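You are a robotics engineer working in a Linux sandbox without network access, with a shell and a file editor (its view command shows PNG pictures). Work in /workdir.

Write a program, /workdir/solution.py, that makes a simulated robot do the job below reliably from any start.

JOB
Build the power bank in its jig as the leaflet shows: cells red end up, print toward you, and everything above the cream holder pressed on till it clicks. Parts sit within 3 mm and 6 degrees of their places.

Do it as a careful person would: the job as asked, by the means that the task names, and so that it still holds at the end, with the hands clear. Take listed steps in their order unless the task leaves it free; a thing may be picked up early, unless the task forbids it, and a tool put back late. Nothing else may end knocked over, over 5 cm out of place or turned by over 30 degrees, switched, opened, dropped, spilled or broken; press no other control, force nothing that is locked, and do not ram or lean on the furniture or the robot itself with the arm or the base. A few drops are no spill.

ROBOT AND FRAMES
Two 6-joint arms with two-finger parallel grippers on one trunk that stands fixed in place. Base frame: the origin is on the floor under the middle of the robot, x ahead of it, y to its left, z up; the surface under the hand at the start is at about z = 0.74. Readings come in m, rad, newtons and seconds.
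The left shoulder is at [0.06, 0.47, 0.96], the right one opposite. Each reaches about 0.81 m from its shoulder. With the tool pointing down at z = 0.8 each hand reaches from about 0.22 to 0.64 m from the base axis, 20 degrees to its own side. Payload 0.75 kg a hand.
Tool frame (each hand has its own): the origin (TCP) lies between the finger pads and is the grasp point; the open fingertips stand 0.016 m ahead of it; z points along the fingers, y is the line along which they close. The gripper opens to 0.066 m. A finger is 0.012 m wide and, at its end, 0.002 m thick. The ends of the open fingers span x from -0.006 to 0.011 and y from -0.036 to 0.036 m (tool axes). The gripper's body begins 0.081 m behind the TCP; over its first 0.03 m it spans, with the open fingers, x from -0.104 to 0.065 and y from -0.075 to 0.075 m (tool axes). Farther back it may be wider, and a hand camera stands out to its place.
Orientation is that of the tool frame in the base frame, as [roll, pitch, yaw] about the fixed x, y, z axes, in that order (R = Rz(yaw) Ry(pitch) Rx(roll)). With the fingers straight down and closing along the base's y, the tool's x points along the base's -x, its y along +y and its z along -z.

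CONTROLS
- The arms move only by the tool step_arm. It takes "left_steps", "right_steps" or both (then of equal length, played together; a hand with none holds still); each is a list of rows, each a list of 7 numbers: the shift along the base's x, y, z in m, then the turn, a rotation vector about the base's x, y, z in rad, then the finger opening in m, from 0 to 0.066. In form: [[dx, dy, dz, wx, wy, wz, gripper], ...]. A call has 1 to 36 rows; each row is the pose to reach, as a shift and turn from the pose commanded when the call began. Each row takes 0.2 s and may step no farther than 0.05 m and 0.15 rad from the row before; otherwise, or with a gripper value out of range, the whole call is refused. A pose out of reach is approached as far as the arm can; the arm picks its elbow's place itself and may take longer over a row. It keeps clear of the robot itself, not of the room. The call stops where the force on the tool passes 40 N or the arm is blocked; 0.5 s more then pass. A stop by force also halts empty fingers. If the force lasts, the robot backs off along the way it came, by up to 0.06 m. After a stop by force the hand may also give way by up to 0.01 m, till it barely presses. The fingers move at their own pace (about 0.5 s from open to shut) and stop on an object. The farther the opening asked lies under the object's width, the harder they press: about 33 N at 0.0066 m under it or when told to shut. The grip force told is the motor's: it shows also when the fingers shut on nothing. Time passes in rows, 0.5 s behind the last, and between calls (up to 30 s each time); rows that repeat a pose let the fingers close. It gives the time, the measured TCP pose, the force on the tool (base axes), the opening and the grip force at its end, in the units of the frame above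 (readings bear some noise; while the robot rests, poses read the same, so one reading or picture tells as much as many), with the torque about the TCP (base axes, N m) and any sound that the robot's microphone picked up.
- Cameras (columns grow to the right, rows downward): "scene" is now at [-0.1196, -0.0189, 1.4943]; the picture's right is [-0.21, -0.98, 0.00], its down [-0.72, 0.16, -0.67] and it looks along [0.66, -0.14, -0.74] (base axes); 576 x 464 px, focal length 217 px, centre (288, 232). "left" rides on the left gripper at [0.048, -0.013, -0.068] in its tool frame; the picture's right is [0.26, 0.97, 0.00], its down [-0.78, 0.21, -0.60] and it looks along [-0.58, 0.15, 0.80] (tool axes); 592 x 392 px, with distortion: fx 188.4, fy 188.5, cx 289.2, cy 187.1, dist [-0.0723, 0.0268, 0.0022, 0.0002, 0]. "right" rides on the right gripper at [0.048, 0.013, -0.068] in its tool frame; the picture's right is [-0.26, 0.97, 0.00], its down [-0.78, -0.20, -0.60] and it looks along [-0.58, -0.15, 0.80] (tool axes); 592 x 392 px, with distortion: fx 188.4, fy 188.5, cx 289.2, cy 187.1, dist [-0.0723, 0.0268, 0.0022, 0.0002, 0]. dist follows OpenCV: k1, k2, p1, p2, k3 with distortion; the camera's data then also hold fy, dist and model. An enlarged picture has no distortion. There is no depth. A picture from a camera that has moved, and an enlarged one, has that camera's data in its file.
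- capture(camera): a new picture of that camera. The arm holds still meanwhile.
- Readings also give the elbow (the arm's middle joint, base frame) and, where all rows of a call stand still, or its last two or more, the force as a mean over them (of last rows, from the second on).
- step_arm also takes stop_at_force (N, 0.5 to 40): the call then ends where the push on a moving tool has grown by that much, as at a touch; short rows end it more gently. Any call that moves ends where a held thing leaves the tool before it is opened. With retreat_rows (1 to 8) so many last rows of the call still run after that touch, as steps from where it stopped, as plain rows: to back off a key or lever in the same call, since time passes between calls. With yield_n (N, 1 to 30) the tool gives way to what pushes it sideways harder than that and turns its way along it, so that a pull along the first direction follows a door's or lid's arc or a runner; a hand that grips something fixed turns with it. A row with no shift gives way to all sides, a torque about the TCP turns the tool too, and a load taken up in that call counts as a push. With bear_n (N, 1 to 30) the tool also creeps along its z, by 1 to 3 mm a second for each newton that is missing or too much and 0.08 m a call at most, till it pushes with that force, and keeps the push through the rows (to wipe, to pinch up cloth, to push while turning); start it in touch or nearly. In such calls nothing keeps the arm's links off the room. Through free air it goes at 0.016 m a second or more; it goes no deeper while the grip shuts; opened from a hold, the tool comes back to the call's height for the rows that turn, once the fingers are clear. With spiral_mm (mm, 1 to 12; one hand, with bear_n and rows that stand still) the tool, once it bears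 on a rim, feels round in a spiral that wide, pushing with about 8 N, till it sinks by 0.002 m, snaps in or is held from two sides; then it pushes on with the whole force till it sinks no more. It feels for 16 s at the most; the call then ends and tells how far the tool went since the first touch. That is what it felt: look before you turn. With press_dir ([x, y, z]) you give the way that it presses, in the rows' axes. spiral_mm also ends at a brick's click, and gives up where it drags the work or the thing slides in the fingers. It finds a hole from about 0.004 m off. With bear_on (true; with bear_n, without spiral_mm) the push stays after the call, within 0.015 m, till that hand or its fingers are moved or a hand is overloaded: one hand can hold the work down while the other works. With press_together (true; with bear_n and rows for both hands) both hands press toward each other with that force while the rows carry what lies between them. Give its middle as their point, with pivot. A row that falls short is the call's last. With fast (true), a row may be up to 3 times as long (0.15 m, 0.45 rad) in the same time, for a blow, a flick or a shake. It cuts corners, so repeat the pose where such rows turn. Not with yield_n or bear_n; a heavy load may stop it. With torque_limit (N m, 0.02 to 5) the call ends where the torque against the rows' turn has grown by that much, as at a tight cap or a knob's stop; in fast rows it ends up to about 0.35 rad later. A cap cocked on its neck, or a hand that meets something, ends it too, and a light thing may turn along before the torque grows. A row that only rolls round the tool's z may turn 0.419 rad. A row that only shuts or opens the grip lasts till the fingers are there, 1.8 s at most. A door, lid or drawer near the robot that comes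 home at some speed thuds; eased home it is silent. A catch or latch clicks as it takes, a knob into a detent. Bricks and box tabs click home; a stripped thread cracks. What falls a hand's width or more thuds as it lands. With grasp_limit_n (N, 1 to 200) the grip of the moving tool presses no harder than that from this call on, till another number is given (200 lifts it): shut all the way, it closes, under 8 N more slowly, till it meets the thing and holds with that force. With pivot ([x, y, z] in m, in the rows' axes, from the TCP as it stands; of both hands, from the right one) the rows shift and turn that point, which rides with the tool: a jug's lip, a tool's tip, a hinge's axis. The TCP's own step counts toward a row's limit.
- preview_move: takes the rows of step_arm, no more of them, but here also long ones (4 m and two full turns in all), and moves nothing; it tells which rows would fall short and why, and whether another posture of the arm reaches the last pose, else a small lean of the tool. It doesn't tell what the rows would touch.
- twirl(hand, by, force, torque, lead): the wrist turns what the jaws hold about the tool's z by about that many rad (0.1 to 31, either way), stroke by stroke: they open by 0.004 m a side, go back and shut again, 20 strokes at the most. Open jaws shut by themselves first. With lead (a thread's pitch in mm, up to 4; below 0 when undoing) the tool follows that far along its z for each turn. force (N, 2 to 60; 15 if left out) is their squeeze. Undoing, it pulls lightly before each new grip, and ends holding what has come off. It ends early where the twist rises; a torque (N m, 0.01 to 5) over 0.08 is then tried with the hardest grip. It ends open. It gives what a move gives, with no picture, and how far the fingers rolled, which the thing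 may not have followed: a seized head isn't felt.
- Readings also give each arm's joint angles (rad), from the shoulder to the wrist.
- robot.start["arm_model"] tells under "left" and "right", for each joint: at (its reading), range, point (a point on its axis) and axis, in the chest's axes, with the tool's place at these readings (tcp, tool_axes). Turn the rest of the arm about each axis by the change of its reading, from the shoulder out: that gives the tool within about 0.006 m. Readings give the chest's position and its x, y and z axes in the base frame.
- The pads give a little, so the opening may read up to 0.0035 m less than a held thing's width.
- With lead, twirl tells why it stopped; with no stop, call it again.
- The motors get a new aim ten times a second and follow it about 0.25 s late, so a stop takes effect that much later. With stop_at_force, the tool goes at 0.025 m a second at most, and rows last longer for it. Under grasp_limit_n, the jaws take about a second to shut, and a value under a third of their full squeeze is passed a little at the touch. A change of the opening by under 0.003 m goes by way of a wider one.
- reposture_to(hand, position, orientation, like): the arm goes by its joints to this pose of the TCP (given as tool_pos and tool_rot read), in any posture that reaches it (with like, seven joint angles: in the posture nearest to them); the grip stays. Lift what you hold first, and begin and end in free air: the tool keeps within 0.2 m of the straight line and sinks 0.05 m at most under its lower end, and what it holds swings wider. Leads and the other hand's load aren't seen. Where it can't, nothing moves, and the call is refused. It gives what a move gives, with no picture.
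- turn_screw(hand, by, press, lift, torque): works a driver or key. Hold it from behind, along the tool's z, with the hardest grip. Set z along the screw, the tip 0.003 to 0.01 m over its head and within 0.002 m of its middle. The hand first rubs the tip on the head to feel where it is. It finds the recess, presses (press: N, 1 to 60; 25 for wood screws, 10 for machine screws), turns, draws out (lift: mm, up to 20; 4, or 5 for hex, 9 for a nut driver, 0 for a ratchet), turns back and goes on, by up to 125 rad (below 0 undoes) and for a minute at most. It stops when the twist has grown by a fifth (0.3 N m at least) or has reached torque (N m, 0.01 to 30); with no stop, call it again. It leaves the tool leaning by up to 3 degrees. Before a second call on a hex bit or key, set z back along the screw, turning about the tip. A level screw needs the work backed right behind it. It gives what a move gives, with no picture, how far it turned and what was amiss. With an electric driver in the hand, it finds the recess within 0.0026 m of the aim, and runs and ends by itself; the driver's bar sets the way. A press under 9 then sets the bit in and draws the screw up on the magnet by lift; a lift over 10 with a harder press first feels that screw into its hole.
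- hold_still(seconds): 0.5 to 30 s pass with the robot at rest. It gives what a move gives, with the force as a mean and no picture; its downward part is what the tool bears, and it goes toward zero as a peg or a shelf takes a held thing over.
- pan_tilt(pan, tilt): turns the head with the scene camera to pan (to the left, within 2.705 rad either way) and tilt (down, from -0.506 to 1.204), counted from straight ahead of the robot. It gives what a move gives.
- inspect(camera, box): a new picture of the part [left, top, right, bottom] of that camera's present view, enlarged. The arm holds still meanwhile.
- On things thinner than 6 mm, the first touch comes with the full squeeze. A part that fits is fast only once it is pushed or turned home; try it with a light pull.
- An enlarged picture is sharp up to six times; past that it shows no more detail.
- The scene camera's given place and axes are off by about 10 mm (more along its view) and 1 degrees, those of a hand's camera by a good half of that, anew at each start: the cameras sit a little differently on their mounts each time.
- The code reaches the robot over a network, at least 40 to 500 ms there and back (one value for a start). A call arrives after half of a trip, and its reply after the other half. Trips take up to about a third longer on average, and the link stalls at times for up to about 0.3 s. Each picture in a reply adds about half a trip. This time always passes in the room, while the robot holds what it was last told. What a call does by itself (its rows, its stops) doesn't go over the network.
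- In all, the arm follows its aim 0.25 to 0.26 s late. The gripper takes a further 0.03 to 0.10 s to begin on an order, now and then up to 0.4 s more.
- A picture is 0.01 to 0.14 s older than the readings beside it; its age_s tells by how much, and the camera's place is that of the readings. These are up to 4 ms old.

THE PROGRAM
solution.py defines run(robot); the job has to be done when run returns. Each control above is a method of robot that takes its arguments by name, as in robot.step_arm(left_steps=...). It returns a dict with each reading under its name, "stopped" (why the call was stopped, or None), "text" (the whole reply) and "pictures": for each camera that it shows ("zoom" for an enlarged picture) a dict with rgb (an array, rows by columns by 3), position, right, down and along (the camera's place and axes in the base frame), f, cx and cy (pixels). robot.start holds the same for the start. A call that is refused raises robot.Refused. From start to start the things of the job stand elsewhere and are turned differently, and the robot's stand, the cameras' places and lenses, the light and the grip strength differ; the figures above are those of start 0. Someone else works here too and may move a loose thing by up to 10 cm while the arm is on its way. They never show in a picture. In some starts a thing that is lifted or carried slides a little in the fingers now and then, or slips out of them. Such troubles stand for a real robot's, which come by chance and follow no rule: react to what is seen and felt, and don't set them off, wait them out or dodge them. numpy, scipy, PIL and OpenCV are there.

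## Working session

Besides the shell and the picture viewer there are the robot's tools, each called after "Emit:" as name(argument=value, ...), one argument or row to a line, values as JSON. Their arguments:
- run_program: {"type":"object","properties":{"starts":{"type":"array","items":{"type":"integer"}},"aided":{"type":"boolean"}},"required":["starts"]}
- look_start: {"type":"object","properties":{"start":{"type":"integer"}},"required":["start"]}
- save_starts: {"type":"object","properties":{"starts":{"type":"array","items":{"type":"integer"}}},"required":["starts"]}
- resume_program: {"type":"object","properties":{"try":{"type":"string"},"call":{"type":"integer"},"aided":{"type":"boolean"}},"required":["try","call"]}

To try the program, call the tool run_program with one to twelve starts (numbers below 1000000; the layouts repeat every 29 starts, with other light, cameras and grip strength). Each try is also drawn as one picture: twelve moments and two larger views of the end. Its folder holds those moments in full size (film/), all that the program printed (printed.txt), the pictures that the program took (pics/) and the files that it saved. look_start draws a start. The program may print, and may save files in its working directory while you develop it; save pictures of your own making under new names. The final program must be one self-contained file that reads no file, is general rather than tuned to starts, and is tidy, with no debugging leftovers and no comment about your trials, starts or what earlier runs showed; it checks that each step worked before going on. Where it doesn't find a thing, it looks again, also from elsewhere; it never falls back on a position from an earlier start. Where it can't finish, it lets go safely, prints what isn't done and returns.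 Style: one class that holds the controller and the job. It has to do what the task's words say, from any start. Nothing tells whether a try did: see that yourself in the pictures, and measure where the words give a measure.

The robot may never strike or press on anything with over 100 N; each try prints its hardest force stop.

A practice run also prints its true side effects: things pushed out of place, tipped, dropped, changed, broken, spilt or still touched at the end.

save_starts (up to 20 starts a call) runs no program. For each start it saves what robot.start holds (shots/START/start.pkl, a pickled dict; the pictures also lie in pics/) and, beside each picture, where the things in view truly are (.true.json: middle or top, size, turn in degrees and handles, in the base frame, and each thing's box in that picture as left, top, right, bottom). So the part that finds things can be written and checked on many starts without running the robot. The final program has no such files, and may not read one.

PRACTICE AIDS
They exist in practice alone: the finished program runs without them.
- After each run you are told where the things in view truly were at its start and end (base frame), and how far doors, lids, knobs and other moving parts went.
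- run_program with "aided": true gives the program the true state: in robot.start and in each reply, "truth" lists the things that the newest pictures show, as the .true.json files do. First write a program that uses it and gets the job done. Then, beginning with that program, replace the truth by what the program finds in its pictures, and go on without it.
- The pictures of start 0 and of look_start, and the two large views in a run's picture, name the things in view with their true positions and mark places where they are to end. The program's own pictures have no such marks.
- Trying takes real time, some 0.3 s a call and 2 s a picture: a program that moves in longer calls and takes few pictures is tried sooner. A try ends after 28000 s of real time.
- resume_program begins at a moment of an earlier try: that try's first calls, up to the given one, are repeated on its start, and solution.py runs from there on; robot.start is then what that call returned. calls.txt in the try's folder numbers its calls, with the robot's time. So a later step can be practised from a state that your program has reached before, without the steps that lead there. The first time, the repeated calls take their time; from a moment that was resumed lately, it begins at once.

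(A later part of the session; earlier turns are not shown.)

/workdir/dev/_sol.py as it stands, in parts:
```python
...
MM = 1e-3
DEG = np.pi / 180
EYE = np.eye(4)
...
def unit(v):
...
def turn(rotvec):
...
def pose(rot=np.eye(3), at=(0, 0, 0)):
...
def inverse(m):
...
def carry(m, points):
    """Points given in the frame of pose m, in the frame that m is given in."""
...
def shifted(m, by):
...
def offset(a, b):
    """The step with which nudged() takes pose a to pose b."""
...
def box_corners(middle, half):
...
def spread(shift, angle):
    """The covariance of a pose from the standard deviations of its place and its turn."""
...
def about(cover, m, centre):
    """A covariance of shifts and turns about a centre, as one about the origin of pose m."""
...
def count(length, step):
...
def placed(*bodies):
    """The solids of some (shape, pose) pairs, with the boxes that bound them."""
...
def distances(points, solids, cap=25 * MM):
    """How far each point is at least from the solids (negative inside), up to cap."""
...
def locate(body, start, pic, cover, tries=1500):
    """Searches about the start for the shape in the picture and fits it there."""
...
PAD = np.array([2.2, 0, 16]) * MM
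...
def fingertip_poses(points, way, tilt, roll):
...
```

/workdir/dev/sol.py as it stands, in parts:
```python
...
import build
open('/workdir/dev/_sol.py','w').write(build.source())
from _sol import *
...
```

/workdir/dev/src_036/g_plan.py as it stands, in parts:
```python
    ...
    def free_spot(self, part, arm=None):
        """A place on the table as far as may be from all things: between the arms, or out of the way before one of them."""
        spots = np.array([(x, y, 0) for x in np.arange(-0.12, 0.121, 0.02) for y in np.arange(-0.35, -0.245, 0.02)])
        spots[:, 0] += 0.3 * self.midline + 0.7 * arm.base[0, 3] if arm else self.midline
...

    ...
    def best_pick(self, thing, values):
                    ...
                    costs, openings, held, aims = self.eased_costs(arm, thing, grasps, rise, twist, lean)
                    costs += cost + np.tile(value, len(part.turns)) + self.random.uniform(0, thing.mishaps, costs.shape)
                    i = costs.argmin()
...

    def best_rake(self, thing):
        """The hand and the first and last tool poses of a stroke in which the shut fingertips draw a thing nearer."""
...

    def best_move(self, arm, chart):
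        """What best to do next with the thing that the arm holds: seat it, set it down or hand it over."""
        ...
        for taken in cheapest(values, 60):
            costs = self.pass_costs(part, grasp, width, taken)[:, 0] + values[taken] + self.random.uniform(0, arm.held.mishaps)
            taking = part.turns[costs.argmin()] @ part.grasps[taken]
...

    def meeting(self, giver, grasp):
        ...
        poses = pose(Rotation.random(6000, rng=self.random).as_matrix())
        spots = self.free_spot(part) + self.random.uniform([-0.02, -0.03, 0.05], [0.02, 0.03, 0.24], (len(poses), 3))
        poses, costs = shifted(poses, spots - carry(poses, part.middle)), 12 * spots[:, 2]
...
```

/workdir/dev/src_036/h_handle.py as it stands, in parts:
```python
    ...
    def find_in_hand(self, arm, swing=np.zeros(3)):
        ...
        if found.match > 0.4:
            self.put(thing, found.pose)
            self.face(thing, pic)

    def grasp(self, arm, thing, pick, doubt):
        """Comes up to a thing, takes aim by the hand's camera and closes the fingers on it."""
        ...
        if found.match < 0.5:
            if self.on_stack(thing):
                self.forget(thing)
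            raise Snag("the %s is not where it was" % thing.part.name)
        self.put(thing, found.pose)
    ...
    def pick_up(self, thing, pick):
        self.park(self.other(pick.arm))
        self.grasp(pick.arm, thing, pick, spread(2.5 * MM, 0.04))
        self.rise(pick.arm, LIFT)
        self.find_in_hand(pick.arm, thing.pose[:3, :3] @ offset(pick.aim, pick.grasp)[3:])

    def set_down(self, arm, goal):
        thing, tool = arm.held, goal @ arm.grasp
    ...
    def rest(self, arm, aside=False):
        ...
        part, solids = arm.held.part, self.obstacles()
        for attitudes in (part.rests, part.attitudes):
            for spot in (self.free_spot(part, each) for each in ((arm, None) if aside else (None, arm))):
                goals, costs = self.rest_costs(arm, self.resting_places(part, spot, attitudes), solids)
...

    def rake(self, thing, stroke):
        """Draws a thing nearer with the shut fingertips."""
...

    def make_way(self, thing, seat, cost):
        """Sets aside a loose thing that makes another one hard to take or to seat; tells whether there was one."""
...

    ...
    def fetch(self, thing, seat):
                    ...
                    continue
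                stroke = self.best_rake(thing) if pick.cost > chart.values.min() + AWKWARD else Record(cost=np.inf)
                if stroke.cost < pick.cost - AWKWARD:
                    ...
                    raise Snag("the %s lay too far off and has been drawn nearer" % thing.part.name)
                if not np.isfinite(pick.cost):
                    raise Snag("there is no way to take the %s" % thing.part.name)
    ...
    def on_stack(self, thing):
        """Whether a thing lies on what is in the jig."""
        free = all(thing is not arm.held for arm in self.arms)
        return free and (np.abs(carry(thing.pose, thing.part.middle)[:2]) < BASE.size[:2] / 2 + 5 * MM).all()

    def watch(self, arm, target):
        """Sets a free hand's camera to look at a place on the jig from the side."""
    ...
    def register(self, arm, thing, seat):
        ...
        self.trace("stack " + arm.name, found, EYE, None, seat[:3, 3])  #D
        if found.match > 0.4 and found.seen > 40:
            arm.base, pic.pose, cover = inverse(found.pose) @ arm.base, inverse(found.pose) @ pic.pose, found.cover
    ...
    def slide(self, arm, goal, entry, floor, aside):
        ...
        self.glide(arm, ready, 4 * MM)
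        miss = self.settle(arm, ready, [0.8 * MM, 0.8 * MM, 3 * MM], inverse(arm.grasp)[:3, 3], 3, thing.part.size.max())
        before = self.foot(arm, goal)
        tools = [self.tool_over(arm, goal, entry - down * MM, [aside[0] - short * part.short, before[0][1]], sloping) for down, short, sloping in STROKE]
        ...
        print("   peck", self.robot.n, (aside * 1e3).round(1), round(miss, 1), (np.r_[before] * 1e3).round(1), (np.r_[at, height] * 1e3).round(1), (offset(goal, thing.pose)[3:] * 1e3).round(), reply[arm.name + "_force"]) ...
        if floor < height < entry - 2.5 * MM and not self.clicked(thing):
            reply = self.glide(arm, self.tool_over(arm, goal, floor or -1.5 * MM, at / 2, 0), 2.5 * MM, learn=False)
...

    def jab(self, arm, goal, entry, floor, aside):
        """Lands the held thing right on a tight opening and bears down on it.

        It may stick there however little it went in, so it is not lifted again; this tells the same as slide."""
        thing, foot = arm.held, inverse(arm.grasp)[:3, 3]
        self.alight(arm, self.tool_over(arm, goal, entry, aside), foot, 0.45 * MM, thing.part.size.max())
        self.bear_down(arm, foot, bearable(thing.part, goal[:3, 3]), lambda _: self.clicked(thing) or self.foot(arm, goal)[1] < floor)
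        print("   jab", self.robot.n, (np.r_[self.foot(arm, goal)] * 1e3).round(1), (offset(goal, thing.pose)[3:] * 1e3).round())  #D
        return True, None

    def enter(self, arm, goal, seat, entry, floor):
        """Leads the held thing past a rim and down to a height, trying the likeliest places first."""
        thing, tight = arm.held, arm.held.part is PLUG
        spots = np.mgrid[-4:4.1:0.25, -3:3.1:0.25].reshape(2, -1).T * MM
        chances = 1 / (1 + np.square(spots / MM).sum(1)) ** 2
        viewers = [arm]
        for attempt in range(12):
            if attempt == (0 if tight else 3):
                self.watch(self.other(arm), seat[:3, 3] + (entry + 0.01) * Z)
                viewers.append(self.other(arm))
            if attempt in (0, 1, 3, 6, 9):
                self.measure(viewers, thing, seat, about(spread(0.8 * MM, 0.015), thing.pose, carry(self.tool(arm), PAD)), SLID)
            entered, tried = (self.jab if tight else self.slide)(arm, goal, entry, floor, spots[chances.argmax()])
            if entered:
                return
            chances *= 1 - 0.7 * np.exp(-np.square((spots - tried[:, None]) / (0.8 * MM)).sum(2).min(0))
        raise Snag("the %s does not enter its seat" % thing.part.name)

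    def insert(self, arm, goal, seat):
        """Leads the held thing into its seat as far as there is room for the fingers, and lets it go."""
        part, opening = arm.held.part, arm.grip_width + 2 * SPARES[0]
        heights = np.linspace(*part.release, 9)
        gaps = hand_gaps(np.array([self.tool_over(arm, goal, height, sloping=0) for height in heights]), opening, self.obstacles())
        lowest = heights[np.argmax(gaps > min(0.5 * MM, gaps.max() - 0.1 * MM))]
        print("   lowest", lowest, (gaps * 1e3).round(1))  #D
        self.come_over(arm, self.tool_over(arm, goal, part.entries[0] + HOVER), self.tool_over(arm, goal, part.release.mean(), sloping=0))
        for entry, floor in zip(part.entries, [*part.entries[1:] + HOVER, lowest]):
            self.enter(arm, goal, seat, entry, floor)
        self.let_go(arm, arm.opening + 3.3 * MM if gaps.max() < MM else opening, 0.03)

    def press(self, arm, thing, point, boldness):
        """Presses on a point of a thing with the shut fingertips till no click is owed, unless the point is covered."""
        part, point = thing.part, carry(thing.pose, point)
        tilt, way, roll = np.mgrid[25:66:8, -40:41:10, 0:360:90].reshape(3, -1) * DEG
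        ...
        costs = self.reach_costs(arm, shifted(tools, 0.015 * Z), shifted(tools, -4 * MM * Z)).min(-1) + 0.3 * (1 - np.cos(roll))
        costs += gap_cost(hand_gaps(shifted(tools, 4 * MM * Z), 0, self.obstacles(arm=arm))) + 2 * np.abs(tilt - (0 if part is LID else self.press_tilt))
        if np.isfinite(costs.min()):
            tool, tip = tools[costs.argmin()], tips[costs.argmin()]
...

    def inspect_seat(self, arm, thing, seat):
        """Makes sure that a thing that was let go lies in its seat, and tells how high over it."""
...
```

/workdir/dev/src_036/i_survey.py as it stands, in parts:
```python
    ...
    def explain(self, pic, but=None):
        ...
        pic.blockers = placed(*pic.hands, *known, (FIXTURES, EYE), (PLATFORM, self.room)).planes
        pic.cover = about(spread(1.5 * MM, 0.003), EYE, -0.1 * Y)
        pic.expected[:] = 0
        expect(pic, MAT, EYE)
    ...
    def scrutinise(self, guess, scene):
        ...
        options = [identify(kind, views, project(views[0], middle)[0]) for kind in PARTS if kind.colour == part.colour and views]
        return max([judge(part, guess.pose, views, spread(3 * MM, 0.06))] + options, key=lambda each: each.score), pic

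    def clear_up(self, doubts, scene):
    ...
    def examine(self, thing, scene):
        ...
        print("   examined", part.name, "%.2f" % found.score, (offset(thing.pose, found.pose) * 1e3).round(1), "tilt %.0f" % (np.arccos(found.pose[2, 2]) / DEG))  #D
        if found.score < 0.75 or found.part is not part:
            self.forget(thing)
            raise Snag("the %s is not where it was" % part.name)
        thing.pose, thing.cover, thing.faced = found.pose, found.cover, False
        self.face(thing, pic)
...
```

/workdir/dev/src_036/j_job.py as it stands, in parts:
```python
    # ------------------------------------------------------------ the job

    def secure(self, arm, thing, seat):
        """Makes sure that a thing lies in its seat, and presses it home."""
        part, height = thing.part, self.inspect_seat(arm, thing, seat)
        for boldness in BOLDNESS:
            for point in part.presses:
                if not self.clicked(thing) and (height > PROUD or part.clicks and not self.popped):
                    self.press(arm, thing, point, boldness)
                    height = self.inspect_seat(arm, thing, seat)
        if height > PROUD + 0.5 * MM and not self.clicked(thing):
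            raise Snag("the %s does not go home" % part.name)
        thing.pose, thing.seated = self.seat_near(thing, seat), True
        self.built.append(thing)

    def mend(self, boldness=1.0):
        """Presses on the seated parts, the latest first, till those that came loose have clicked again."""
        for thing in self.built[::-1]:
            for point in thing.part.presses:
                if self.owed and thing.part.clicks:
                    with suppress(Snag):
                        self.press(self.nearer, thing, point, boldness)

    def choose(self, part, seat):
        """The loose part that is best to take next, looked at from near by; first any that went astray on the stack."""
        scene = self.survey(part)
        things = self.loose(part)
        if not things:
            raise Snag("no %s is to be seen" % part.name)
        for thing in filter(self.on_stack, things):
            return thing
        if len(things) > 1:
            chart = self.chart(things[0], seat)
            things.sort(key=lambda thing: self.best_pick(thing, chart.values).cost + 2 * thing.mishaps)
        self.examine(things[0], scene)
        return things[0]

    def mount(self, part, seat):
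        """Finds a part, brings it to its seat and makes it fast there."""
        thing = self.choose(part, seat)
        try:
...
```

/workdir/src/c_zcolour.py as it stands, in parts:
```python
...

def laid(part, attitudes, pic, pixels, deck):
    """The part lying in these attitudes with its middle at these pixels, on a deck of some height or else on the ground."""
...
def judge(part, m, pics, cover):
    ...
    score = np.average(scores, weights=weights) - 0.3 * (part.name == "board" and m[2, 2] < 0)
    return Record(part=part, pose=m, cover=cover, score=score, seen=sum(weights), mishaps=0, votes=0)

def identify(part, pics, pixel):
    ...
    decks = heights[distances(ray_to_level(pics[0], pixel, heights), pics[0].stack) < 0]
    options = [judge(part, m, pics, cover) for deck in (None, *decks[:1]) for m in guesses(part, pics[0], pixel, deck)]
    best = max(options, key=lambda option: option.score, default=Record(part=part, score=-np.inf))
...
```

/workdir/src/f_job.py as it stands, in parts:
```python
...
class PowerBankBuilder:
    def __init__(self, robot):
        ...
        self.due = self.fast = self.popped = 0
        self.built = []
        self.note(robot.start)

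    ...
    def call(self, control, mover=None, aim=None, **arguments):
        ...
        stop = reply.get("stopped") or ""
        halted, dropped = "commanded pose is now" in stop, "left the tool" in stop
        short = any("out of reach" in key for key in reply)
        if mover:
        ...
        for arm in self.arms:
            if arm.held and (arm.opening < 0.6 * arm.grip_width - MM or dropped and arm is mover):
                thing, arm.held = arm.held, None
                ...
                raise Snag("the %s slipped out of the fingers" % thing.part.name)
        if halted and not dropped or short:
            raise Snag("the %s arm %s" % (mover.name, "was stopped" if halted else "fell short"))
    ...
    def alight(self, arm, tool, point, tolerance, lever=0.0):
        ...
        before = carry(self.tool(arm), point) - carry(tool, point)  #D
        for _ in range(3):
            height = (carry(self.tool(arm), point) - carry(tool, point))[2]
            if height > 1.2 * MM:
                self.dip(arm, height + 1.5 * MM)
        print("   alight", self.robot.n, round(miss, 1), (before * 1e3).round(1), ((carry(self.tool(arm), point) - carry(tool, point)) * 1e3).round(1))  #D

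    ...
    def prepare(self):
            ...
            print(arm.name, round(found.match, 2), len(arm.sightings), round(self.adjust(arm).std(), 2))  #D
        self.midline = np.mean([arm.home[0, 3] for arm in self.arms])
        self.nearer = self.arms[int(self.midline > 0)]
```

```bash
cat > /tmp/e.py <<'EOF'
import sys; sys.path.insert(0,'/workdir/dev')
from ed import *
sub('c_zcolour.py','mishaps=0, votes=0)','mishaps=0, votes=0, seated=False)')
f='f_job.py'
sub(f,'''        halted, dropped = "commanded pose is now" in stop, "left the tool" in stop
        short = any("out of reach" in key for key in reply)''','''        halted, short = "commanded pose is now" in stop, any("out of reach" in key for key in reply)''')
sub(f,'or dropped and arm is mover):','or arm.name + " hand): the held thing left" in stop):')
sub(f,'if halted and not dropped or short:','if short or halted and "the held thing left" not in stop:')
# ---------------- survey
f='i_survey.py'
sub(f,'        pic.cover = about(spread(1.5 * MM, 0.003), EYE, -0.1 * Y)\n','        pic.stack, pic.cover = placed((self.stack(), EYE)), about(spread(1.5 * MM, 0.003), EYE, -0.1 * Y)\n')
between(f,'        thing.pose, thing.cover, thing.faced =',None,'''        alike = [found.pose] if part.twin is None else [found.pose, found.pose @ part.twin]
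        thing.pose, thing.votes = min(alike, key=lambda m: apart(part, m, thing.pose)), 0
        told = self.face(thing, pic)
        if part is SHELL:
            outward = unit(middle - self.arms[int(middle[0] < self.midline)].base[:3, 3])
            for m in sorted((thing.pose, thing.pose @ HALF_TURN), key=lambda m: -m[:3, 1] @ outward):
                with suppress(Snag):
                    told = told or self.face(thing, self.explain(self.peer(carry(m, box_corners((0, -0.038, 0.05), (0.04, 0, 0.025))), -m[:3, 1], thing), thing))

    def face(self, thing, pic):
        """Lets a picture vote between a thing's pose and its twin of the same outline; tells whether it had a say."""
        part = thing.part
        vote = 0 if part.twin is None else np.sign(marked(part, thing.pose, pic) - marked(part, thing.pose @ part.twin, pic))
        if part.twin is not None: print("   vote", part.name, vote, thing.votes, pic.n)  #D
        thing.votes = min(thing.votes + vote, 2)
        if vote < 0 and thing.votes <= 0:
            self.put(thing, thing.pose @ part.twin)
            thing.votes = 1
        return vote != 0
''')
# ---------------- planner
f='g_plan.py'
sub(f,'np.arange(-0.35, -0.245, 0.02)','np.arange(-0.33, -0.245, 0.02)')
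sub(f,'[-0.02, -0.03, 0.05], [0.02, 0.03, 0.24]','[-0.02, -0.01, 0.05], [0.02, 0.04, 0.24]')
between(f,'    def best_rake(','    def best_move(','''    def shift_costs(self, thing, shifts, values):
        """For level shifts of a lying thing, the cost of what is in their way and of taking the thing afterwards."""
        part, points = thing.part, carry(thing.pose, thing.part.points) + 1.5 * MM * Z
        hindrances = placed((STATION if points[:, 2].min() < TABLE / 4 else FIXTURES, EYE), (WALLS, EYE), (BASE, EYE), *self.lying(thing))
        gaps = distances(points + np.multiply.outer(np.linspace(0.2, 1, 5), shifts)[:, :, None], hindrances).min(-1)
        reach = np.min([np.linalg.norm((points.mean(0) + shifts - arm.base[:3, 3])[:, :2], axis=1) for arm in self.arms], 0)
        costs, picks = 15 * np.maximum(-gaps.min(0), 0) / MM, values.min() + 45 + 200 * np.abs(reach - np.clip(reach, 0.3, 0.5)) - 0.5 * gaps[-1] / MM
        free = cheapest(costs + picks, 16)
        for arm, value in zip(self.arms, values):
            table = self.pick_table(arm, part, shifted(thing.pose, shifts[free]), self.obstacles(thing))[0]
            picks[free] = np.minimum(picks[free], (table.min(1) + value).min(1))
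        return costs + picks

    def best_stroke(self, arm, thing, shift):
        """The first and last tool poses of a stroke in which the shut fingertips shove a thing, or drag it where they can't get behind it."""
        part, way, others, best = thing.part, unit(shift), self.obstacles(thing), Record(cost=np.inf)
        own, points = placed((part.shape, thing.pose)), carry(thing.pose, part.points)
        along, back, tilt, bearing, roll = np.mgrid[-0.35:0.36:0.35, -6:19:6, 15:66:10, -45:46:15, 0:360:90].reshape(5, -1)
        hooks = carry(thing.pose, part.middle + np.outer(along, X) * part.size[0] * (part.size[0] > 0.05))
        steps = np.arange(0, 0.1, MM)
        inside = distances(hooks[:, None] - steps[:, None] * way + (points[:, 2].max() - hooks[0, 2] - 0.004) * Z, own) < 2 * MM
        starts = hooks - np.outer(np.where(inside, steps, 0).max(1) + back * MM, way)
        starts[:, 2] = points[:, 2].min() + 4 * MM
        tools = fingertip_poses(starts, np.arctan2(*(starts - arm.base[:3, 3]).T[1::-1]) + bearing * DEG, tilt * DEG, roll * DEG)[0]
        strokes = shift + np.outer(np.maximum(back, 0) * MM, way)
        costs = self.reach_costs(arm, shifted(tools, (np.ptp(points[:, 2]) + 0.01) * Z), tools, shifted(tools, strokes)).min(-1)
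        costs += 0.03 * tilt + 0.02 * np.abs(bearing) + 150 * np.abs(np.cross(hooks - carry(thing.pose, part.middle), way)[:, 2])
        rises = np.arange(0, np.ptp(points[:, 2]) + 2 * MM, 2 * MM)
        for i in cheapest(costs, 400):
            if costs[i] < best.cost:
                free = hand_gaps(shifted(tools[i], np.outer(rises, Z)), 0, self.obstacles()) > 0
                rise = rises[len(free) - np.minimum.accumulate(free[::-1]).sum() - (not free[-1])]
                first, last = shifted(tools[i], rise * Z), shifted(tools[i], strokes[i] + max(rise - 9 * MM, 0) * Z)
                gap = hand_gaps(shifted(first, np.linspace(0, strokes[i], 6)), 0, others).min()
                cost = costs[i] + gap_cost(gap) + 10 * rise / rises[-1] + 4 * (back[i] < 0)
                if free[-1] and cost < best.cost:
                    best = Record(cost=cost, arm=arm, first=first, last=last)
        return best

    def best_shove(self, thing, values):
        """The best stroke by which a thing gets to where it is easier to take."""
        shifts = (ROUND[::2, :3, 0] * np.array([0.025, 0.05, 0.08])[:, None, None]).reshape(-1, 3)
        costs, best = 6 + self.shift_costs(thing, shifts, values) + self.random.uniform(0, 2 * thing.mishaps, len(shifts)), Record(cost=np.inf)
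        for i in cheapest(costs, 12):
            for arm in self.arms:
                if costs[i] < best.cost:
                    stroke = self.best_stroke(arm, thing, shifts[i])
                    stroke.cost, stroke.shift = stroke.cost + costs[i], shifts[i]
                    best = min(best, stroke, key=lambda each: each.cost)
        return best

''')
# ---------------- handling
f='h_handle.py'
sub(f,'''            if self.on_stack(thing):
                self.forget(thing)
            raise Snag("the %s is not where it was" % thing.part.name)''','''            raise Snag("the %s is not where it was" % thing.part.name)''')
sub(f,'        for attitudes in (part.rests, part.attitudes):\n','''        tilted = (pose(turn(15 * DEG * np.array([X, -X, Y, -Y])))[:, None] @ part.rests).reshape(-1, 4, 4)
        for attitudes in (part.rests, part.attitudes, tilted):
''')
between(f,'    def rake(','    def make_way(','''    def shove(self, thing, stroke):
        """Moves a thing along with the shut fingertips."""
        arm = stroke.arm
        self.park(self.other(arm))
        self.grip(arm, 0)
        self.come_over(arm, shifted(stroke.first, 0.025 * Z), stroke.first)
        found = locate(thing.part.shape, thing.pose, self.look_at(arm, thing), spread(2.5 * MM, 0.03))
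        step = carry(found.pose, thing.part.middle) - carry(thing.pose, thing.part.middle)
        self.trace("shove", found, thing.pose)  #D
        first, last = shifted(stroke.first, step), shifted(stroke.last, step * [1, 1, 0])
        self.glide(arm, shifted(first, 2 * MM * Z), 4 * MM)
        self.settle(arm, shifted(first, 2 * MM * Z), 1.5 * MM)
        thing.pose = shifted(found.pose, stroke.shift)
        path = shifted(last, np.linspace((first - last)[:3, 3] * [1, 1, 0], 0, count(np.linalg.norm(stroke.shift), 3 * MM)))
        self.follow(arm, self.posture_near(arm, path, arm.joints), learn=False)
        self.trace("shoved", None, last, self.tool(arm))  #D
        self.relax(arm)
        self.rise(arm, LIFT)

''')
between(f,'                stroke = self.best_rake(thing)','                if not np.isfinite(pick.cost):','''                if pick.cost > chart.values.min() + (99 if self.on_stack(thing) else AWKWARD - 2 * thing.mishaps):
                    stroke = self.best_shove(thing, chart.values)
                    print("  shove", round(stroke.cost, 1), *([stroke.arm.name, stroke.shift * 1e3, carry(stroke.first, PAD) * 1e3, stroke.first[:3, 2]] if stroke.cost < 1e9 else []))  #D
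                    if stroke.cost < pick.cost:
                        self.shove(thing, stroke)
                        raise Snag("the %s was hard to take and has been shoved aside" % thing.part.name)
''')
sub(f,'if found.match > 0.4 and found.seen > 40:','if found.match > 0.4 and found.seen > (25 if found.match > 0.6 else 40):')
sub(f,'''                self.put(thing, found.pose)
                cover = found.cover
''','''                self.put(thing, found.pose)
                self.face(thing, pic)
                cover, doubts = found.cover, ()
''')
sub(f,'''        miss = self.settle(arm, ready, [0.8 * MM, 0.8 * MM, 3 * MM], inverse(arm.grasp)[:3, 3], 3, thing.part.size.max())
''','''        for _ in range(3):
            miss = self.settle(arm, ready, [0.8 * MM, 0.8 * MM, 3 * MM], inverse(arm.grasp)[:3, 3], 3, part.size.max())
            if miss < 2.5:
                break
''')
sub(f,'        if floor < height < entry - 2.5 * MM and not self.clicked(thing):','        if floor < height < entry - np.clip(0.3 * (entry - floor), 2.5 * MM, 5 * MM) and not self.clicked(thing):')
between(f,'    def jab(','    def insert(','''    def jab(self, arm, goal, entry, floor, aside):
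        """Lands the held thing right on a tight opening and bears down on it; tells the same as slide."""
        thing, foot = arm.held, inverse(arm.grasp)[:3, 3]
        self.alight(arm, self.tool_over(arm, goal, entry, aside), foot, 0.45 * MM, thing.part.size.max())
        self.bear_down(arm, foot, thing.part.force, lambda _: self.clicked(thing) or self.foot(arm, goal)[1] < floor)
        print("   jab", self.robot.n, (np.r_[self.foot(arm, goal)] * 1e3).round(1), (offset(goal, thing.pose)[3:] * 1e3).round())  #D
        if not self.clicked(thing):
            self.measure((arm, self.other(arm)), thing, goal, spread([0.5 * MM, 0.5 * MM, 2 * MM], 0.05), SLID)
        at, height = self.foot(arm, goal)
        if self.clicked(thing) or height < 3.3 * MM:
            return True, None
        self.glide(arm, self.tool_over(arm, goal, entry + 9 * MM, at), 3 * MM, learn=False)
        return False, at[None]

    def enter(self, arm, goal, entry, floor):
        """Leads the held thing past a rim and down to a height, trying the likeliest places first."""
        thing, part, popped = arm.held, arm.held.part, self.popped
        spots = np.mgrid[-4:4.1:0.25, -3:3.1:0.25].reshape(2, -1).T * MM
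        chances = 1 / (1 + np.square(spots / MM).sum(1)) ** 2
        viewers = [arm]
        for attempt in range(6 if part in (PLUG, BUTTON) else 12):
            if attempt == (0 if part in (PLUG, LID) else 3):
                self.watch(self.other(arm), goal[:3, 3] + (entry + 0.01) * Z)
                viewers.append(self.other(arm))
            if part is PLUG or attempt in (0, 1, 3, 6, 9):
                self.measure(viewers, thing, goal, about(spread(0.8 * MM, 0.015), thing.pose, carry(self.tool(arm), PAD)), SLID)
            if apart(part, thing.pose, goal) > np.pi / 2:
                raise Snag("the %s is held the wrong way round" % part.name)
            entered, tried = (self.jab if part is PLUG else self.slide)(arm, goal, entry, floor, spots[chances.argmax()])
            if entered:
                return
            if self.popped > popped:
                raise Snag("something came loose under the %s" % part.name)
            chances *= 1 - 0.7 * np.exp(-np.square((spots - tried[:, None]) / (0.8 * MM)).sum(2).min(0))
        if part is BUTTON:
            self.put(thing, thing.pose @ part.twin)
        raise Snag("the %s does not enter its seat" % part.name)

''')
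sub(f,'    def insert(self, arm, goal, seat):','    def insert(self, arm, goal):')
sub(f,'        part, opening = arm.held.part, arm.grip_width + 2 * SPARES[0]\n','        thing, part, opening = arm.held, arm.held.part, arm.grip_width + 2 * SPARES[0]\n')
sub(f,'''        for entry, floor in zip(part.entries, [*part.entries[1:] + HOVER, lowest]):
            self.enter(arm, goal, seat, entry, floor)
''','''        try:
            for entry, floor in zip(part.entries, [*part.entries[1:] + HOVER, lowest]):
                self.enter(arm, goal, entry, floor)
        except Snag:
            if not self.clicked(thing):
                raise
''')
sub(f,''' + 2 * np.abs(tilt - (0 if part is LID else self.press_tilt))
''',''' + 2 * np.abs(tilt - part.slant)
        costs += self.random.uniform(0, 2 * (boldness - 1), len(costs))
''')
between(f,'    def inspect_seat(',None,'''    def lies_in(self, thing, seat):
        step = offset(self.seat_near(thing, seat), thing.pose)
        return np.linalg.norm(step[:2]) < 2.5 * MM and step[2] < thing.part.deepest and np.linalg.norm(step[3:5]) < 10 * DEG and abs(step[5]) < 20 * DEG

    def inspect_seat(self, arm, thing, seat):
        """Makes sure that a thing that was let go lies in its seat, and tells how high over it."""
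        part, seat, clicked = thing.part, self.seat_near(thing, seat), self.clicked(thing)
        likely, fits = shifted(seat, np.clip(thing.pose[2, 3] - seat[2, 3], 0, 0.006) / 2 * Z * (not clicked)), []
        for viewer in (arm, self.other(arm)):
            thing.pose = likely
            if viewer is not arm:
                self.watch(viewer, carry(seat, part.middle))
            match = self.measure((viewer,), thing, seat, spread([0.7 * MM, 0.7 * MM, 3 * MM], 0.03), *[SLID] * (not clicked))
            print("   seated %.2f" % match, (offset(seat, thing.pose) * 1e3).round(1))  #D
            if apart(part, thing.pose, seat) > np.pi / 2:
                raise Snag("the %s sits the wrong way round" % part.name)
            if clicked or match > 0.45 and self.lies_in(thing, seat):
                return thing.pose[2, 3] - seat[2, 3]
            fits.append((match, thing.pose))
        thing.pose = max(fits, key=lambda each: each[0])[1]
        raise Snag("the %s is not in its seat" % part.name)
''')
open('j_job.py','w').write('''    # ------------------------------------------------------------ the job

    def secure(self, arm, thing, seat):
        """Makes sure that a thing lies in its seat, and presses it home."""
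        part, height = thing.part, self.inspect_seat(arm, thing, seat)
        for boldness in BOLDNESS:
            for point in part.presses:
                if not self.clicked(thing) and (height > PROUD or part.clicks and not self.popped):
                    self.press(arm, thing, point, boldness)
                    height = self.inspect_seat(arm, thing, seat)
        if not self.clicked(thing) and (height > PROUD + 0.5 * MM or part.clicks and not self.popped and thing.mishaps < 4):
            raise Snag("the %s does not go home" % part.name)
        thing.pose, thing.seated = self.seat_near(thing, seat), True
        self.built.append(thing)

    def exposed(self):
        """The parts that have to click and can be got at, the latest first."""
        covered = any(thing.part is LID for thing in self.built)
        return [thing for thing in self.built[::-1] if thing.part.clicks and (thing.part in (LID, BUTTON, PLUG) or not covered)]

    def mend(self, boldness=1.0):
        """Presses on the seated parts till those that came loose have clicked again."""
        self.due = sum(thing.part.clicks for thing in self.built)
        for thing in self.exposed():
            for point in thing.part.presses:
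                if self.owed and (thing.part is not BUTTON or boldness > 1):
                    with suppress(Snag):
                        self.press(self.nearer, thing, point, boldness)

    def audit(self):
        """While a click is missing, looks whether one of the latest parts has been knocked off its seat."""
        for thing in self.exposed()[:2]:
            if self.owed:
                seat = thing.pose
                self.park(self.other(self.nearer))
                self.watch(self.nearer, carry(seat, thing.part.middle))
                thing.seated, self.built = False, [each for each in self.built if each is not thing]
                self.inspect_seat(self.nearer, thing, seat)
                thing.pose, thing.seated = seat, True
                self.built = sorted(self.built + [thing], key=lambda each: PARTS.index(each.part))

    def choose(self, part, seat):
        """The loose part that is best to take next, looked at from near by; first any that went astray on the stack."""
        scene = self.survey(part)
        things = [thing for thing in self.loose(part) if self.on_stack(thing)] or self.loose(part)
        if not things:
            raise Snag("no %s is to be seen" % part.name)
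        if len(things) > 1:
            chart = self.chart(things[0], seat)
            things.sort(key=lambda thing: self.best_pick(thing, chart.values).cost + 2 * thing.mishaps)
        if not self.clicked(things[0]):
            self.examine(things[0], scene)
        return things[0]

    def mount(self, part, seat):
        """Finds a part, brings it to its seat and makes it fast there."""
        self.popped, self.due = self.owed, self.due + part.clicks
        thing = self.choose(part, seat)
        thing.mishaps += 1
        if self.clicked(thing) or self.lies_in(thing, seat) and thing.mishaps % 2 == 0:
            arm = self.nearer
            self.park(self.other(arm))
            self.watch(arm, carry(seat, part.middle))
        else:
            arm, goal = self.fetch(thing, seat)
            self.insert(arm, goal)
        try:
            self.secure(arm, thing, seat)
        except Snag:
            if part is BUTTON and not self.clicked(thing) and thing.pose[2, 3] - seat[2, 3] > 4.2 * MM:
                thing.pose = thing.pose @ part.twin
            raise

    def free_hands(self):
        """Sets down what a hand still holds, and takes both hands out of the way."""
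        for arm in sorted(self.arms, key=lambda arm: arm.held is not None):
            for _ in range(3):
                try:
                    self.rise(arm, 0.02)
                    if arm.held:
                        self.rest(arm)
                    self.park(arm)
                    break
                except Snag as snag:
                    print("Snag: %s." % snag)

    def to_do(self):
        """The empty seats and their parts in the leaflet's order; of the cells, those far from the nearer arm come first."""
        cells = sorted(CELL.seats, key=lambda seat: -np.linalg.norm(seat[:3, 3] - self.nearer.home[:3, 3]))
        return [(part, seat) for part in PARTS for seat in (cells if part is CELL else part.seats)
                if not any(np.allclose(thing.pose[:3, 3], seat[:3, 3]) for thing in self.built)]

    def try_step(self):
        """Makes fast what came loose, then mounts the next part; tells whether that went without a snag."""
        try:
            self.mend()
            self.audit()
            self.mount(*self.to_do()[0])
            return True
        except Snag as snag:
            print("Snag: %s." % snag)
            self.free_hands()
            return False
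        finally:
            for arm in self.arms:
                arm.base = arm.home

    def assemble(self):
        """Mounts part after part, till all are in or one has failed too often."""
        snags = np.zeros(len(self.to_do()) + 1, int)
        while self.to_do() and snags.max() < TRIES and snags.sum() < MOST_SNAGS:
            left = len(self.to_do())
            if self.try_step():
                for arm in self.arms:
                    arm.declined = arm.declined[:0]
            else:
                snags[left] += 1
        for boldness in (1, 1.15, 1, 1.5, 1):
            self.mend(boldness)
''')
EOF
cd /workdir/dev; ./py /tmp/e.py; cat sol.py py; cat sv.py | head -40
```

```text
import sys; sys.path.insert(0,'/workdir/src')
import build
open('/workdir/dev/_sol.py','w').write(build.source())
from _sol import *
import _sol
#!/bin/bash
cd /workdir/dev; OMP_NUM_THREADS=1 PYTHONPATH=.:$PYTHONPATH python3 "$@"
from vw import *
NAMES={'teal battery cell':'cell','cream cell holder':'holder','red contact rail':'rail','green charge board':'board','white charge display':'display','grey case shell':'shell','black case lid':'lid','orange button cap':'button','white dust plug':'plug'}
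def truths(run,upto=10**9):
    """true things in the base frame, as first told"""
    L,V=load(run); T=[]
    for e in L:
        for t in e.get('truth',[]) if e['n']<=upto else []:
            if t['name'] in NAMES and not any(o['name']==t['name'] and np.linalg.norm(np.subtract(o['centre'],t['centre']))<.004 for o in T): T.append(dict(t,n=e['n']))
    return T
def to_station(run):
    y=0.035 if run.endswith('start9') else -0.065
    return pose(turn(Z*np.pi/2),(y,-0.6225,-0.748))
```

```bash
cat > /tmp/e.py <<'EOF'
import sys; sys.path.insert(0,'/workdir/dev')
from ed import *
f='c_zcolour.py'
sub(f,'mishaps=0, votes=0, seated=False)','votes=0, seated=False)')
sub(f,'def laid(','''def over_jig(part, m):
    return (np.abs(carry(m, part.middle)[:2]) < BASE.size[:2] / 2 + 5 * MM).all()


def laid(''')
sub(f,'for m in guesses(part, pics[0], pixel, deck)]','for m in guesses(part, pics[0], pixel, deck) if not deck or over_jig(part, m)]')
f='f_job.py'
sub(f,'        self.built = []\n','        self.mishaps = self.fumbles = 0\n        self.built = []\n')
f='g_plan.py'
sub(f,'self.random.uniform(0, thing.mishaps, costs.shape)','self.random.uniform(0, self.mishaps, costs.shape)')
sub(f,'self.random.uniform(0, 2 * thing.mishaps, len(shifts))','self.random.uniform(0, 2 * self.mishaps, len(shifts))')
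sub(f,'self.random.uniform(0, arm.held.mishaps)','self.random.uniform(0, self.mishaps)')
f='h_handle.py'
sub(f,'''        self.park(self.other(pick.arm))
        self.grasp(pick.arm, thing, pick, spread(2.5 * MM, 0.04))
        self.rise(pick.arm, LIFT)
''','''        self.park(self.other(pick.arm))
        self.fumbles += 1
        self.grasp(pick.arm, thing, pick, spread(2.5 * MM, 0.04))
        self.rise(pick.arm, LIFT)
        self.fumbles = 0
''')
sub(f,'''        arm = stroke.arm
        self.park(self.other(arm))
''','''        arm, self.fumbles = stroke.arm, 0
        self.park(self.other(arm))
''')
between(f,'                if pick.cost > chart.values.min() + (99','                if not np.isfinite(pick.cost):','''                bother = pick.cost + 10 * self.fumbles
                if bother > chart.values.min() + (99 if self.on_stack(thing) else AWKWARD) and not self.lies_in(thing, seat):
                    stroke = self.best_shove(thing, chart.values)
                    print("  shove", round(stroke.cost, 1), *([stroke.arm.name, stroke.shift * 1e3, carry(stroke.first, PAD) * 1e3, stroke.first[:3, 2]] if stroke.cost < 1e9 else []))  #D
                    if stroke.cost < bother:
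                        self.shove(thing, stroke)
                        raise Snag("the %s was hard to take and has been shoved aside" % thing.part.name)
''')
between(f,'        free = all(thing is not arm.held for arm in self.arms)\n        return free','    def watch(','''        return all(thing is not arm.held for arm in self.arms) and over_jig(thing.part, thing.pose)

''')
f='i_survey.py'
sub(f,'''        return max([judge(part, guess.pose, views, spread(3 * MM, 0.06))] + options, key=lambda each: each.score), pic
''','''        options = [each for each in options if each.score > 0 and not self.doubles(each, guess)]
        return max([judge(part, guess.pose, views, spread(3 * MM, 0.06))] + options, key=lambda each: each.score), pic

    def doubles(self, guess, but):
        """Whether a guess is just another known thing of its kind."""
        part = guess.part
        return any(np.linalg.norm(carry(thing.pose, part.middle) - carry(guess.pose, part.middle)) < 0.7 * part.size.min()
                   for thing in self.things if thing.part is part and thing is not but)
''')
sub(f,'if found.score < 0.75 or found.part is not part:','if found.score < (0.55 if self.on_stack(thing) else 0.75) or found.part is not part:')
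f='j_job.py'
sub(f,'not self.popped and thing.mishaps < 4):','not self.popped and self.mishaps < 3):')
between(f,'    def mend(','    def audit(','''    def mend(self, rounds):
        """Presses on the seated parts, in rounds of some boldness, till those that came loose have clicked again."""
        self.due = sum(thing.part.clicks for thing in self.built)
        for boldness in rounds:
            for thing in self.exposed():
                for point in thing.part.presses:
                    if self.owed and (thing.part is not BUTTON or boldness > 1 and not self.to_do()):
                        with suppress(Snag):
                            self.press(self.nearer, thing, point, boldness)

''')
sub(f,'.cost + 2 * thing.mishaps)','.cost + self.random.uniform(0, 3 * self.mishaps))')
between(f,'        thing.mishaps += 1\n','            arm = self.nearer','''        if self.clicked(thing) and apart(part, thing.pose, seat) < np.pi / 2 or self.lies_in(thing, seat) and self.mishaps % 2 != part.clicks:
''')
between(f,'    def try_step(',None,'''    def try_step(self):
        """Makes fast what came loose, then mounts the next part; tells whether that went without a snag."""
        try:
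            self.mend(BOLDNESS[:1] if self.mishaps else BOLDNESS)
            self.audit()
            self.mount(*self.to_do()[0])
            return True
        except Snag as snag:
            print("Snag: %s." % snag)
            self.free_hands()
            return False
        finally:
            for arm in self.arms:
                arm.base = arm.home

    def assemble(self):
        """Mounts part after part, till all are in or there have been too many snags."""
        snags = 0
        while self.to_do() and self.mishaps < TRIES and snags < MOST_SNAGS:
            if self.try_step():
                self.mishaps = 0
                for arm in self.arms:
                    arm.declined = arm.declined[:0]
            else:
                self.mishaps, snags = self.mishaps + 1, snags + 1
        self.mend((1, 1.15, 1, 1.5, 1))

    def build(self):
        """Does the whole job, leaves the hands clear and prints how it stands."""
        try:
            self.prepare()
            self.assemble()
        except (Snag, self.robot.Refused) as snag:
            print("Giving up: %s." % snag)
        self.free_hands()
        if self.to_do():
            print("Not done: no %s in place." % ", ".join(part.name for part, _ in self.to_do()))
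        if self.owed:
            print("Not done: %d of the parts in place did not click." % self.owed)
        if not self.to_do() and not self.owed:
            print("The power bank is built.")
''')
sub('f_job.py','''        self.midline = np.mean([arm.home[0, 3] for arm in self.arms])
''','''        self.midline = np.mean([arm.home[0, 3] for arm in self.arms])
''')
EOF
cd /workdir/dev; ./py /tmp/e.py
cat > /tmp/vf.py <<'EOF'
from vw import *
import glob,os,sys,collections
for run in sorted(glob.glob('/workdir/runs/036_start*')):
    run=os.path.basename(run); L,V=load(run); ns=sorted(V); out=collections.defaultdict(list)
    log=open('/workdir/runs/%s/log.txt'%run).read().split('\n')
    want={}
    cur=None
    for l in log:
        w=l.split()
        if l.startswith('=='): cur=w[1]
        if len(w)>3 and w[0].isdigit() and (w[1]=='thing' or w[1:3]==['in','hand']):
            m=float((w[2] if w[1]=='thing' else w[3]).split('/')[0])
            if m>.45 and cur in('cell','display','shell'): want[int(w[0])]=(cur,w[1])
    for n,(cur,tag) in want.items():
        if n not in V: continue
        p,job=full_view(run,V,n); part=KIND[cur]
        held=[a.held for a in job.arms if a.held]
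        c=[t for t in job.things if t.part is part and not t.seated]
        if not c: continue
        t=held[0] if held else min(c,key=lambda t:np.linalg.norm(t.pose[:2,3]))
        if t.part is not part: continue
        p.blockers=placed(*p.hands,*job.lying(t),(BASE,EYE),(FIXTURES,EYE)).planes
        f=locate(part.shape,t.pose,p,spread(1.5*MM,.03))
        a,b=marked(part,f.pose,p),marked(part,f.pose@part.twin,p)
        v=np.sign(a-b)
        out[cur].append(('+' if v>0 else '.' if v==0 else '[-%d%s%d%d]'%(n,tag[0],a,b)))
    print(run,*['%s:%s'%(k,''.join(v)) for k,v in out.items()],flush=True)
EOF
time ./py /tmp/vf.py
```

```text
036_start0 cell:+++++++++++++++++++++++++++++++++
036_start1 cell:+++++++.++++++++++++++++++++++++ display:..++ shell:.....+
036_start11 cell:+++++++++++++++++++++++++++++++
036_start12 cell:++++++++++++++++++++++++++++++[-402i-11][-420i-10][-424t-10][-431t-10] display:....+..[-748i-11]+..+++ shell:....+
036_start13 cell:++++++++++++++++++++++++++++++++++++ display:..++ shell:....+
036_start14 cell:++++++++++++++++++++++++++++++++ display:....++++++ shell:....+
036_start15 cell:++++++++++++++++++++++++++++[-430i-11][-434i-11][-444i-10][-449t-10][-456t-10]+++[-567t-10] display:++..+++ shell:.....+.
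036_start16 cell:+++++++++++++++++++++++++++++++ display:+++++ shell:....+
036_start17 cell:+++++++++++++++++++++++++++++++++
036_start18 cell:+++++++++++++++++++++++++++++++ display:+++++ shell:........+
036_start4 cell:+++++++++++++++++++++++++++++++++++ display:+++. shell:........
036_start6 cell:++++++++++++++++++++++++++++++++ display:+++ shell:....+.+.+.
real	0m57.231s
user	0m53.757s
sys	0m2.028s
```

```bash
cd /workdir/dev; cat lk.py | head -30; ./py lk.py 036_start12 3 0.8 402p 420p 424p 431p 748p; cp ../pics/a.png ../pics/b.png; ./py lk.py 036_start15 3 0.8 456p 567p; grep -n -E "^ +(74[0-9]|75[0-9]|76[0-9]) |blues|Snag" ../runs/036_start12/log.txt | cut -c1-150 | head -40;  grep -n -E -A2 "^ +(56[0-9]|57[0-9]) " ../runs/036_start15/log.txt | cut -c1-150 | head -20
```

```text
"""lk.py run cols scale n n n : views with the believed things drawn in"""
from vw import *
import os
run,cols,sc=sys.argv[1],int(sys.argv[2]),float(sys.argv[3]); L,V=load(run); ims=[]; ns=sorted(V)
for a in sys.argv[4:]:
    plain=a.endswith('p'); n=int(a.rstrip('p')); n=min(ns,key=lambda k:abs(k-n)); p=view(V[n]); nxt=[k for k in ns if k>n]
    job=job_from('%s/state_%04d.pkl'%(run,n))
    im=draw(p,*([] if plain else [(t.part.shape,t.pose) for t in job.things]),gamma=.75,scale=sc); cv2.putText(im,'%d %s'%(n,V[n]['arm']),(4,16),0,.55,(0,255,255),1); ims.append(im)
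tile(ims,cols,'/workdir/pics/a.png')
382:   blues [ 0.1  -0.07]
390:   blues []
393:   blues []
399:   blues []
402:   blues []
408:   blues [ 0.27 -0.34]
411:Snag: the display slipped out of the fingers.
421:   blues []
429:   blues []
432:   blues []
433:   741 far 0.76/107 [0.3 1.3 0.7] [11. 18.  2.] sd [0.8 0.2 0.2] [ 5. 13. 15.]
434:   743 near 0.80/107 [-0.1 -0.   0. ] [-0.  1.  1.] sd [0.5 0.2 0.2] [ 4. 10. 11.]
435:   744 at  [0.6 0.9 0.1] [ 0.  1. -5.] 
437:   748 in hand 0.80/94 [0.1 0.  0.1] [-4.  2. -0.] sd [0.6 0.3 0.2] [ 8. 15. 20.]
438:   blues [-0.28  0.67]
440:   752 in hand 0.95/94 [-0.2 -0.2 -0.1] [-4.  1. -3.] sd [0.6 0.3 0.2] [ 8. 13. 22.]
441:   755 far 0.83/106 [ 0.1  1.2 -0.9] [7. 9. 9.] sd [0.8 0.1 0.6] [ 8.  9. 12.]
442:   757 near 0.87/104 [ 0.1 -0.2 -0.2] [-0.  1.  1.] sd [0.5 0.1 0.4] [6. 6. 9.]
443:   758 at  [-0.6 -0.3  0.1] [-6. -4.  3.] 
445:   762 in hand 0.91/87 [-0.4 -0.7  1.3] [-15. -16.   7.] sd [0.5 0.2 0.4] [ 8. 10.  9.]
448:   767 in hand 0.80/85 [ 1.3  1.2 -0.8] [18. -3.  2.] sd [0.5 0.4 0.1] [ 8.  9. 14.]
609:Snag: the button does not go home.
664:Snag: the button is not in its seat.
701:Snag: the button is not in its seat.
760:Snag: the button is not in its seat.
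799:Snag: the button is not in its seat.
849:Snag: the button is not in its seat.
295:   567 stack right 0.51/442 [1.  1.1 0. ] [ 1. -2.  8.] sd [0.3 0.3 0.2] [3. 3. 3.]
296:   567   thing 0.69/72 [-0.1  0.1 -1.9] [24. 24. -0.] sd [0.5 0.4 0.4] [ 8.  8. 30.]
297-   seated 0.69 [-0.1  0.1  1.1 23.6 24.4 -0.3]
298-== holder [ 0.  0. 56.] call 567 real 1116 owed 0
--
302:   578 far 0.92/350 [-0.1 -1.5  2.1] [-6. -0. -1.] sd [0.1 0.1 0.3] [6. 4. 2.]
303-   580 near 0.94/332 [-0.2 -0.4 -0. ] [-1. -1. -0.] sd [0.1 0.1 0.2] [5. 3. 1.]
304-   586 at  [ 0.2 -1.  -0.6] [-1. -4.  1.] 
```

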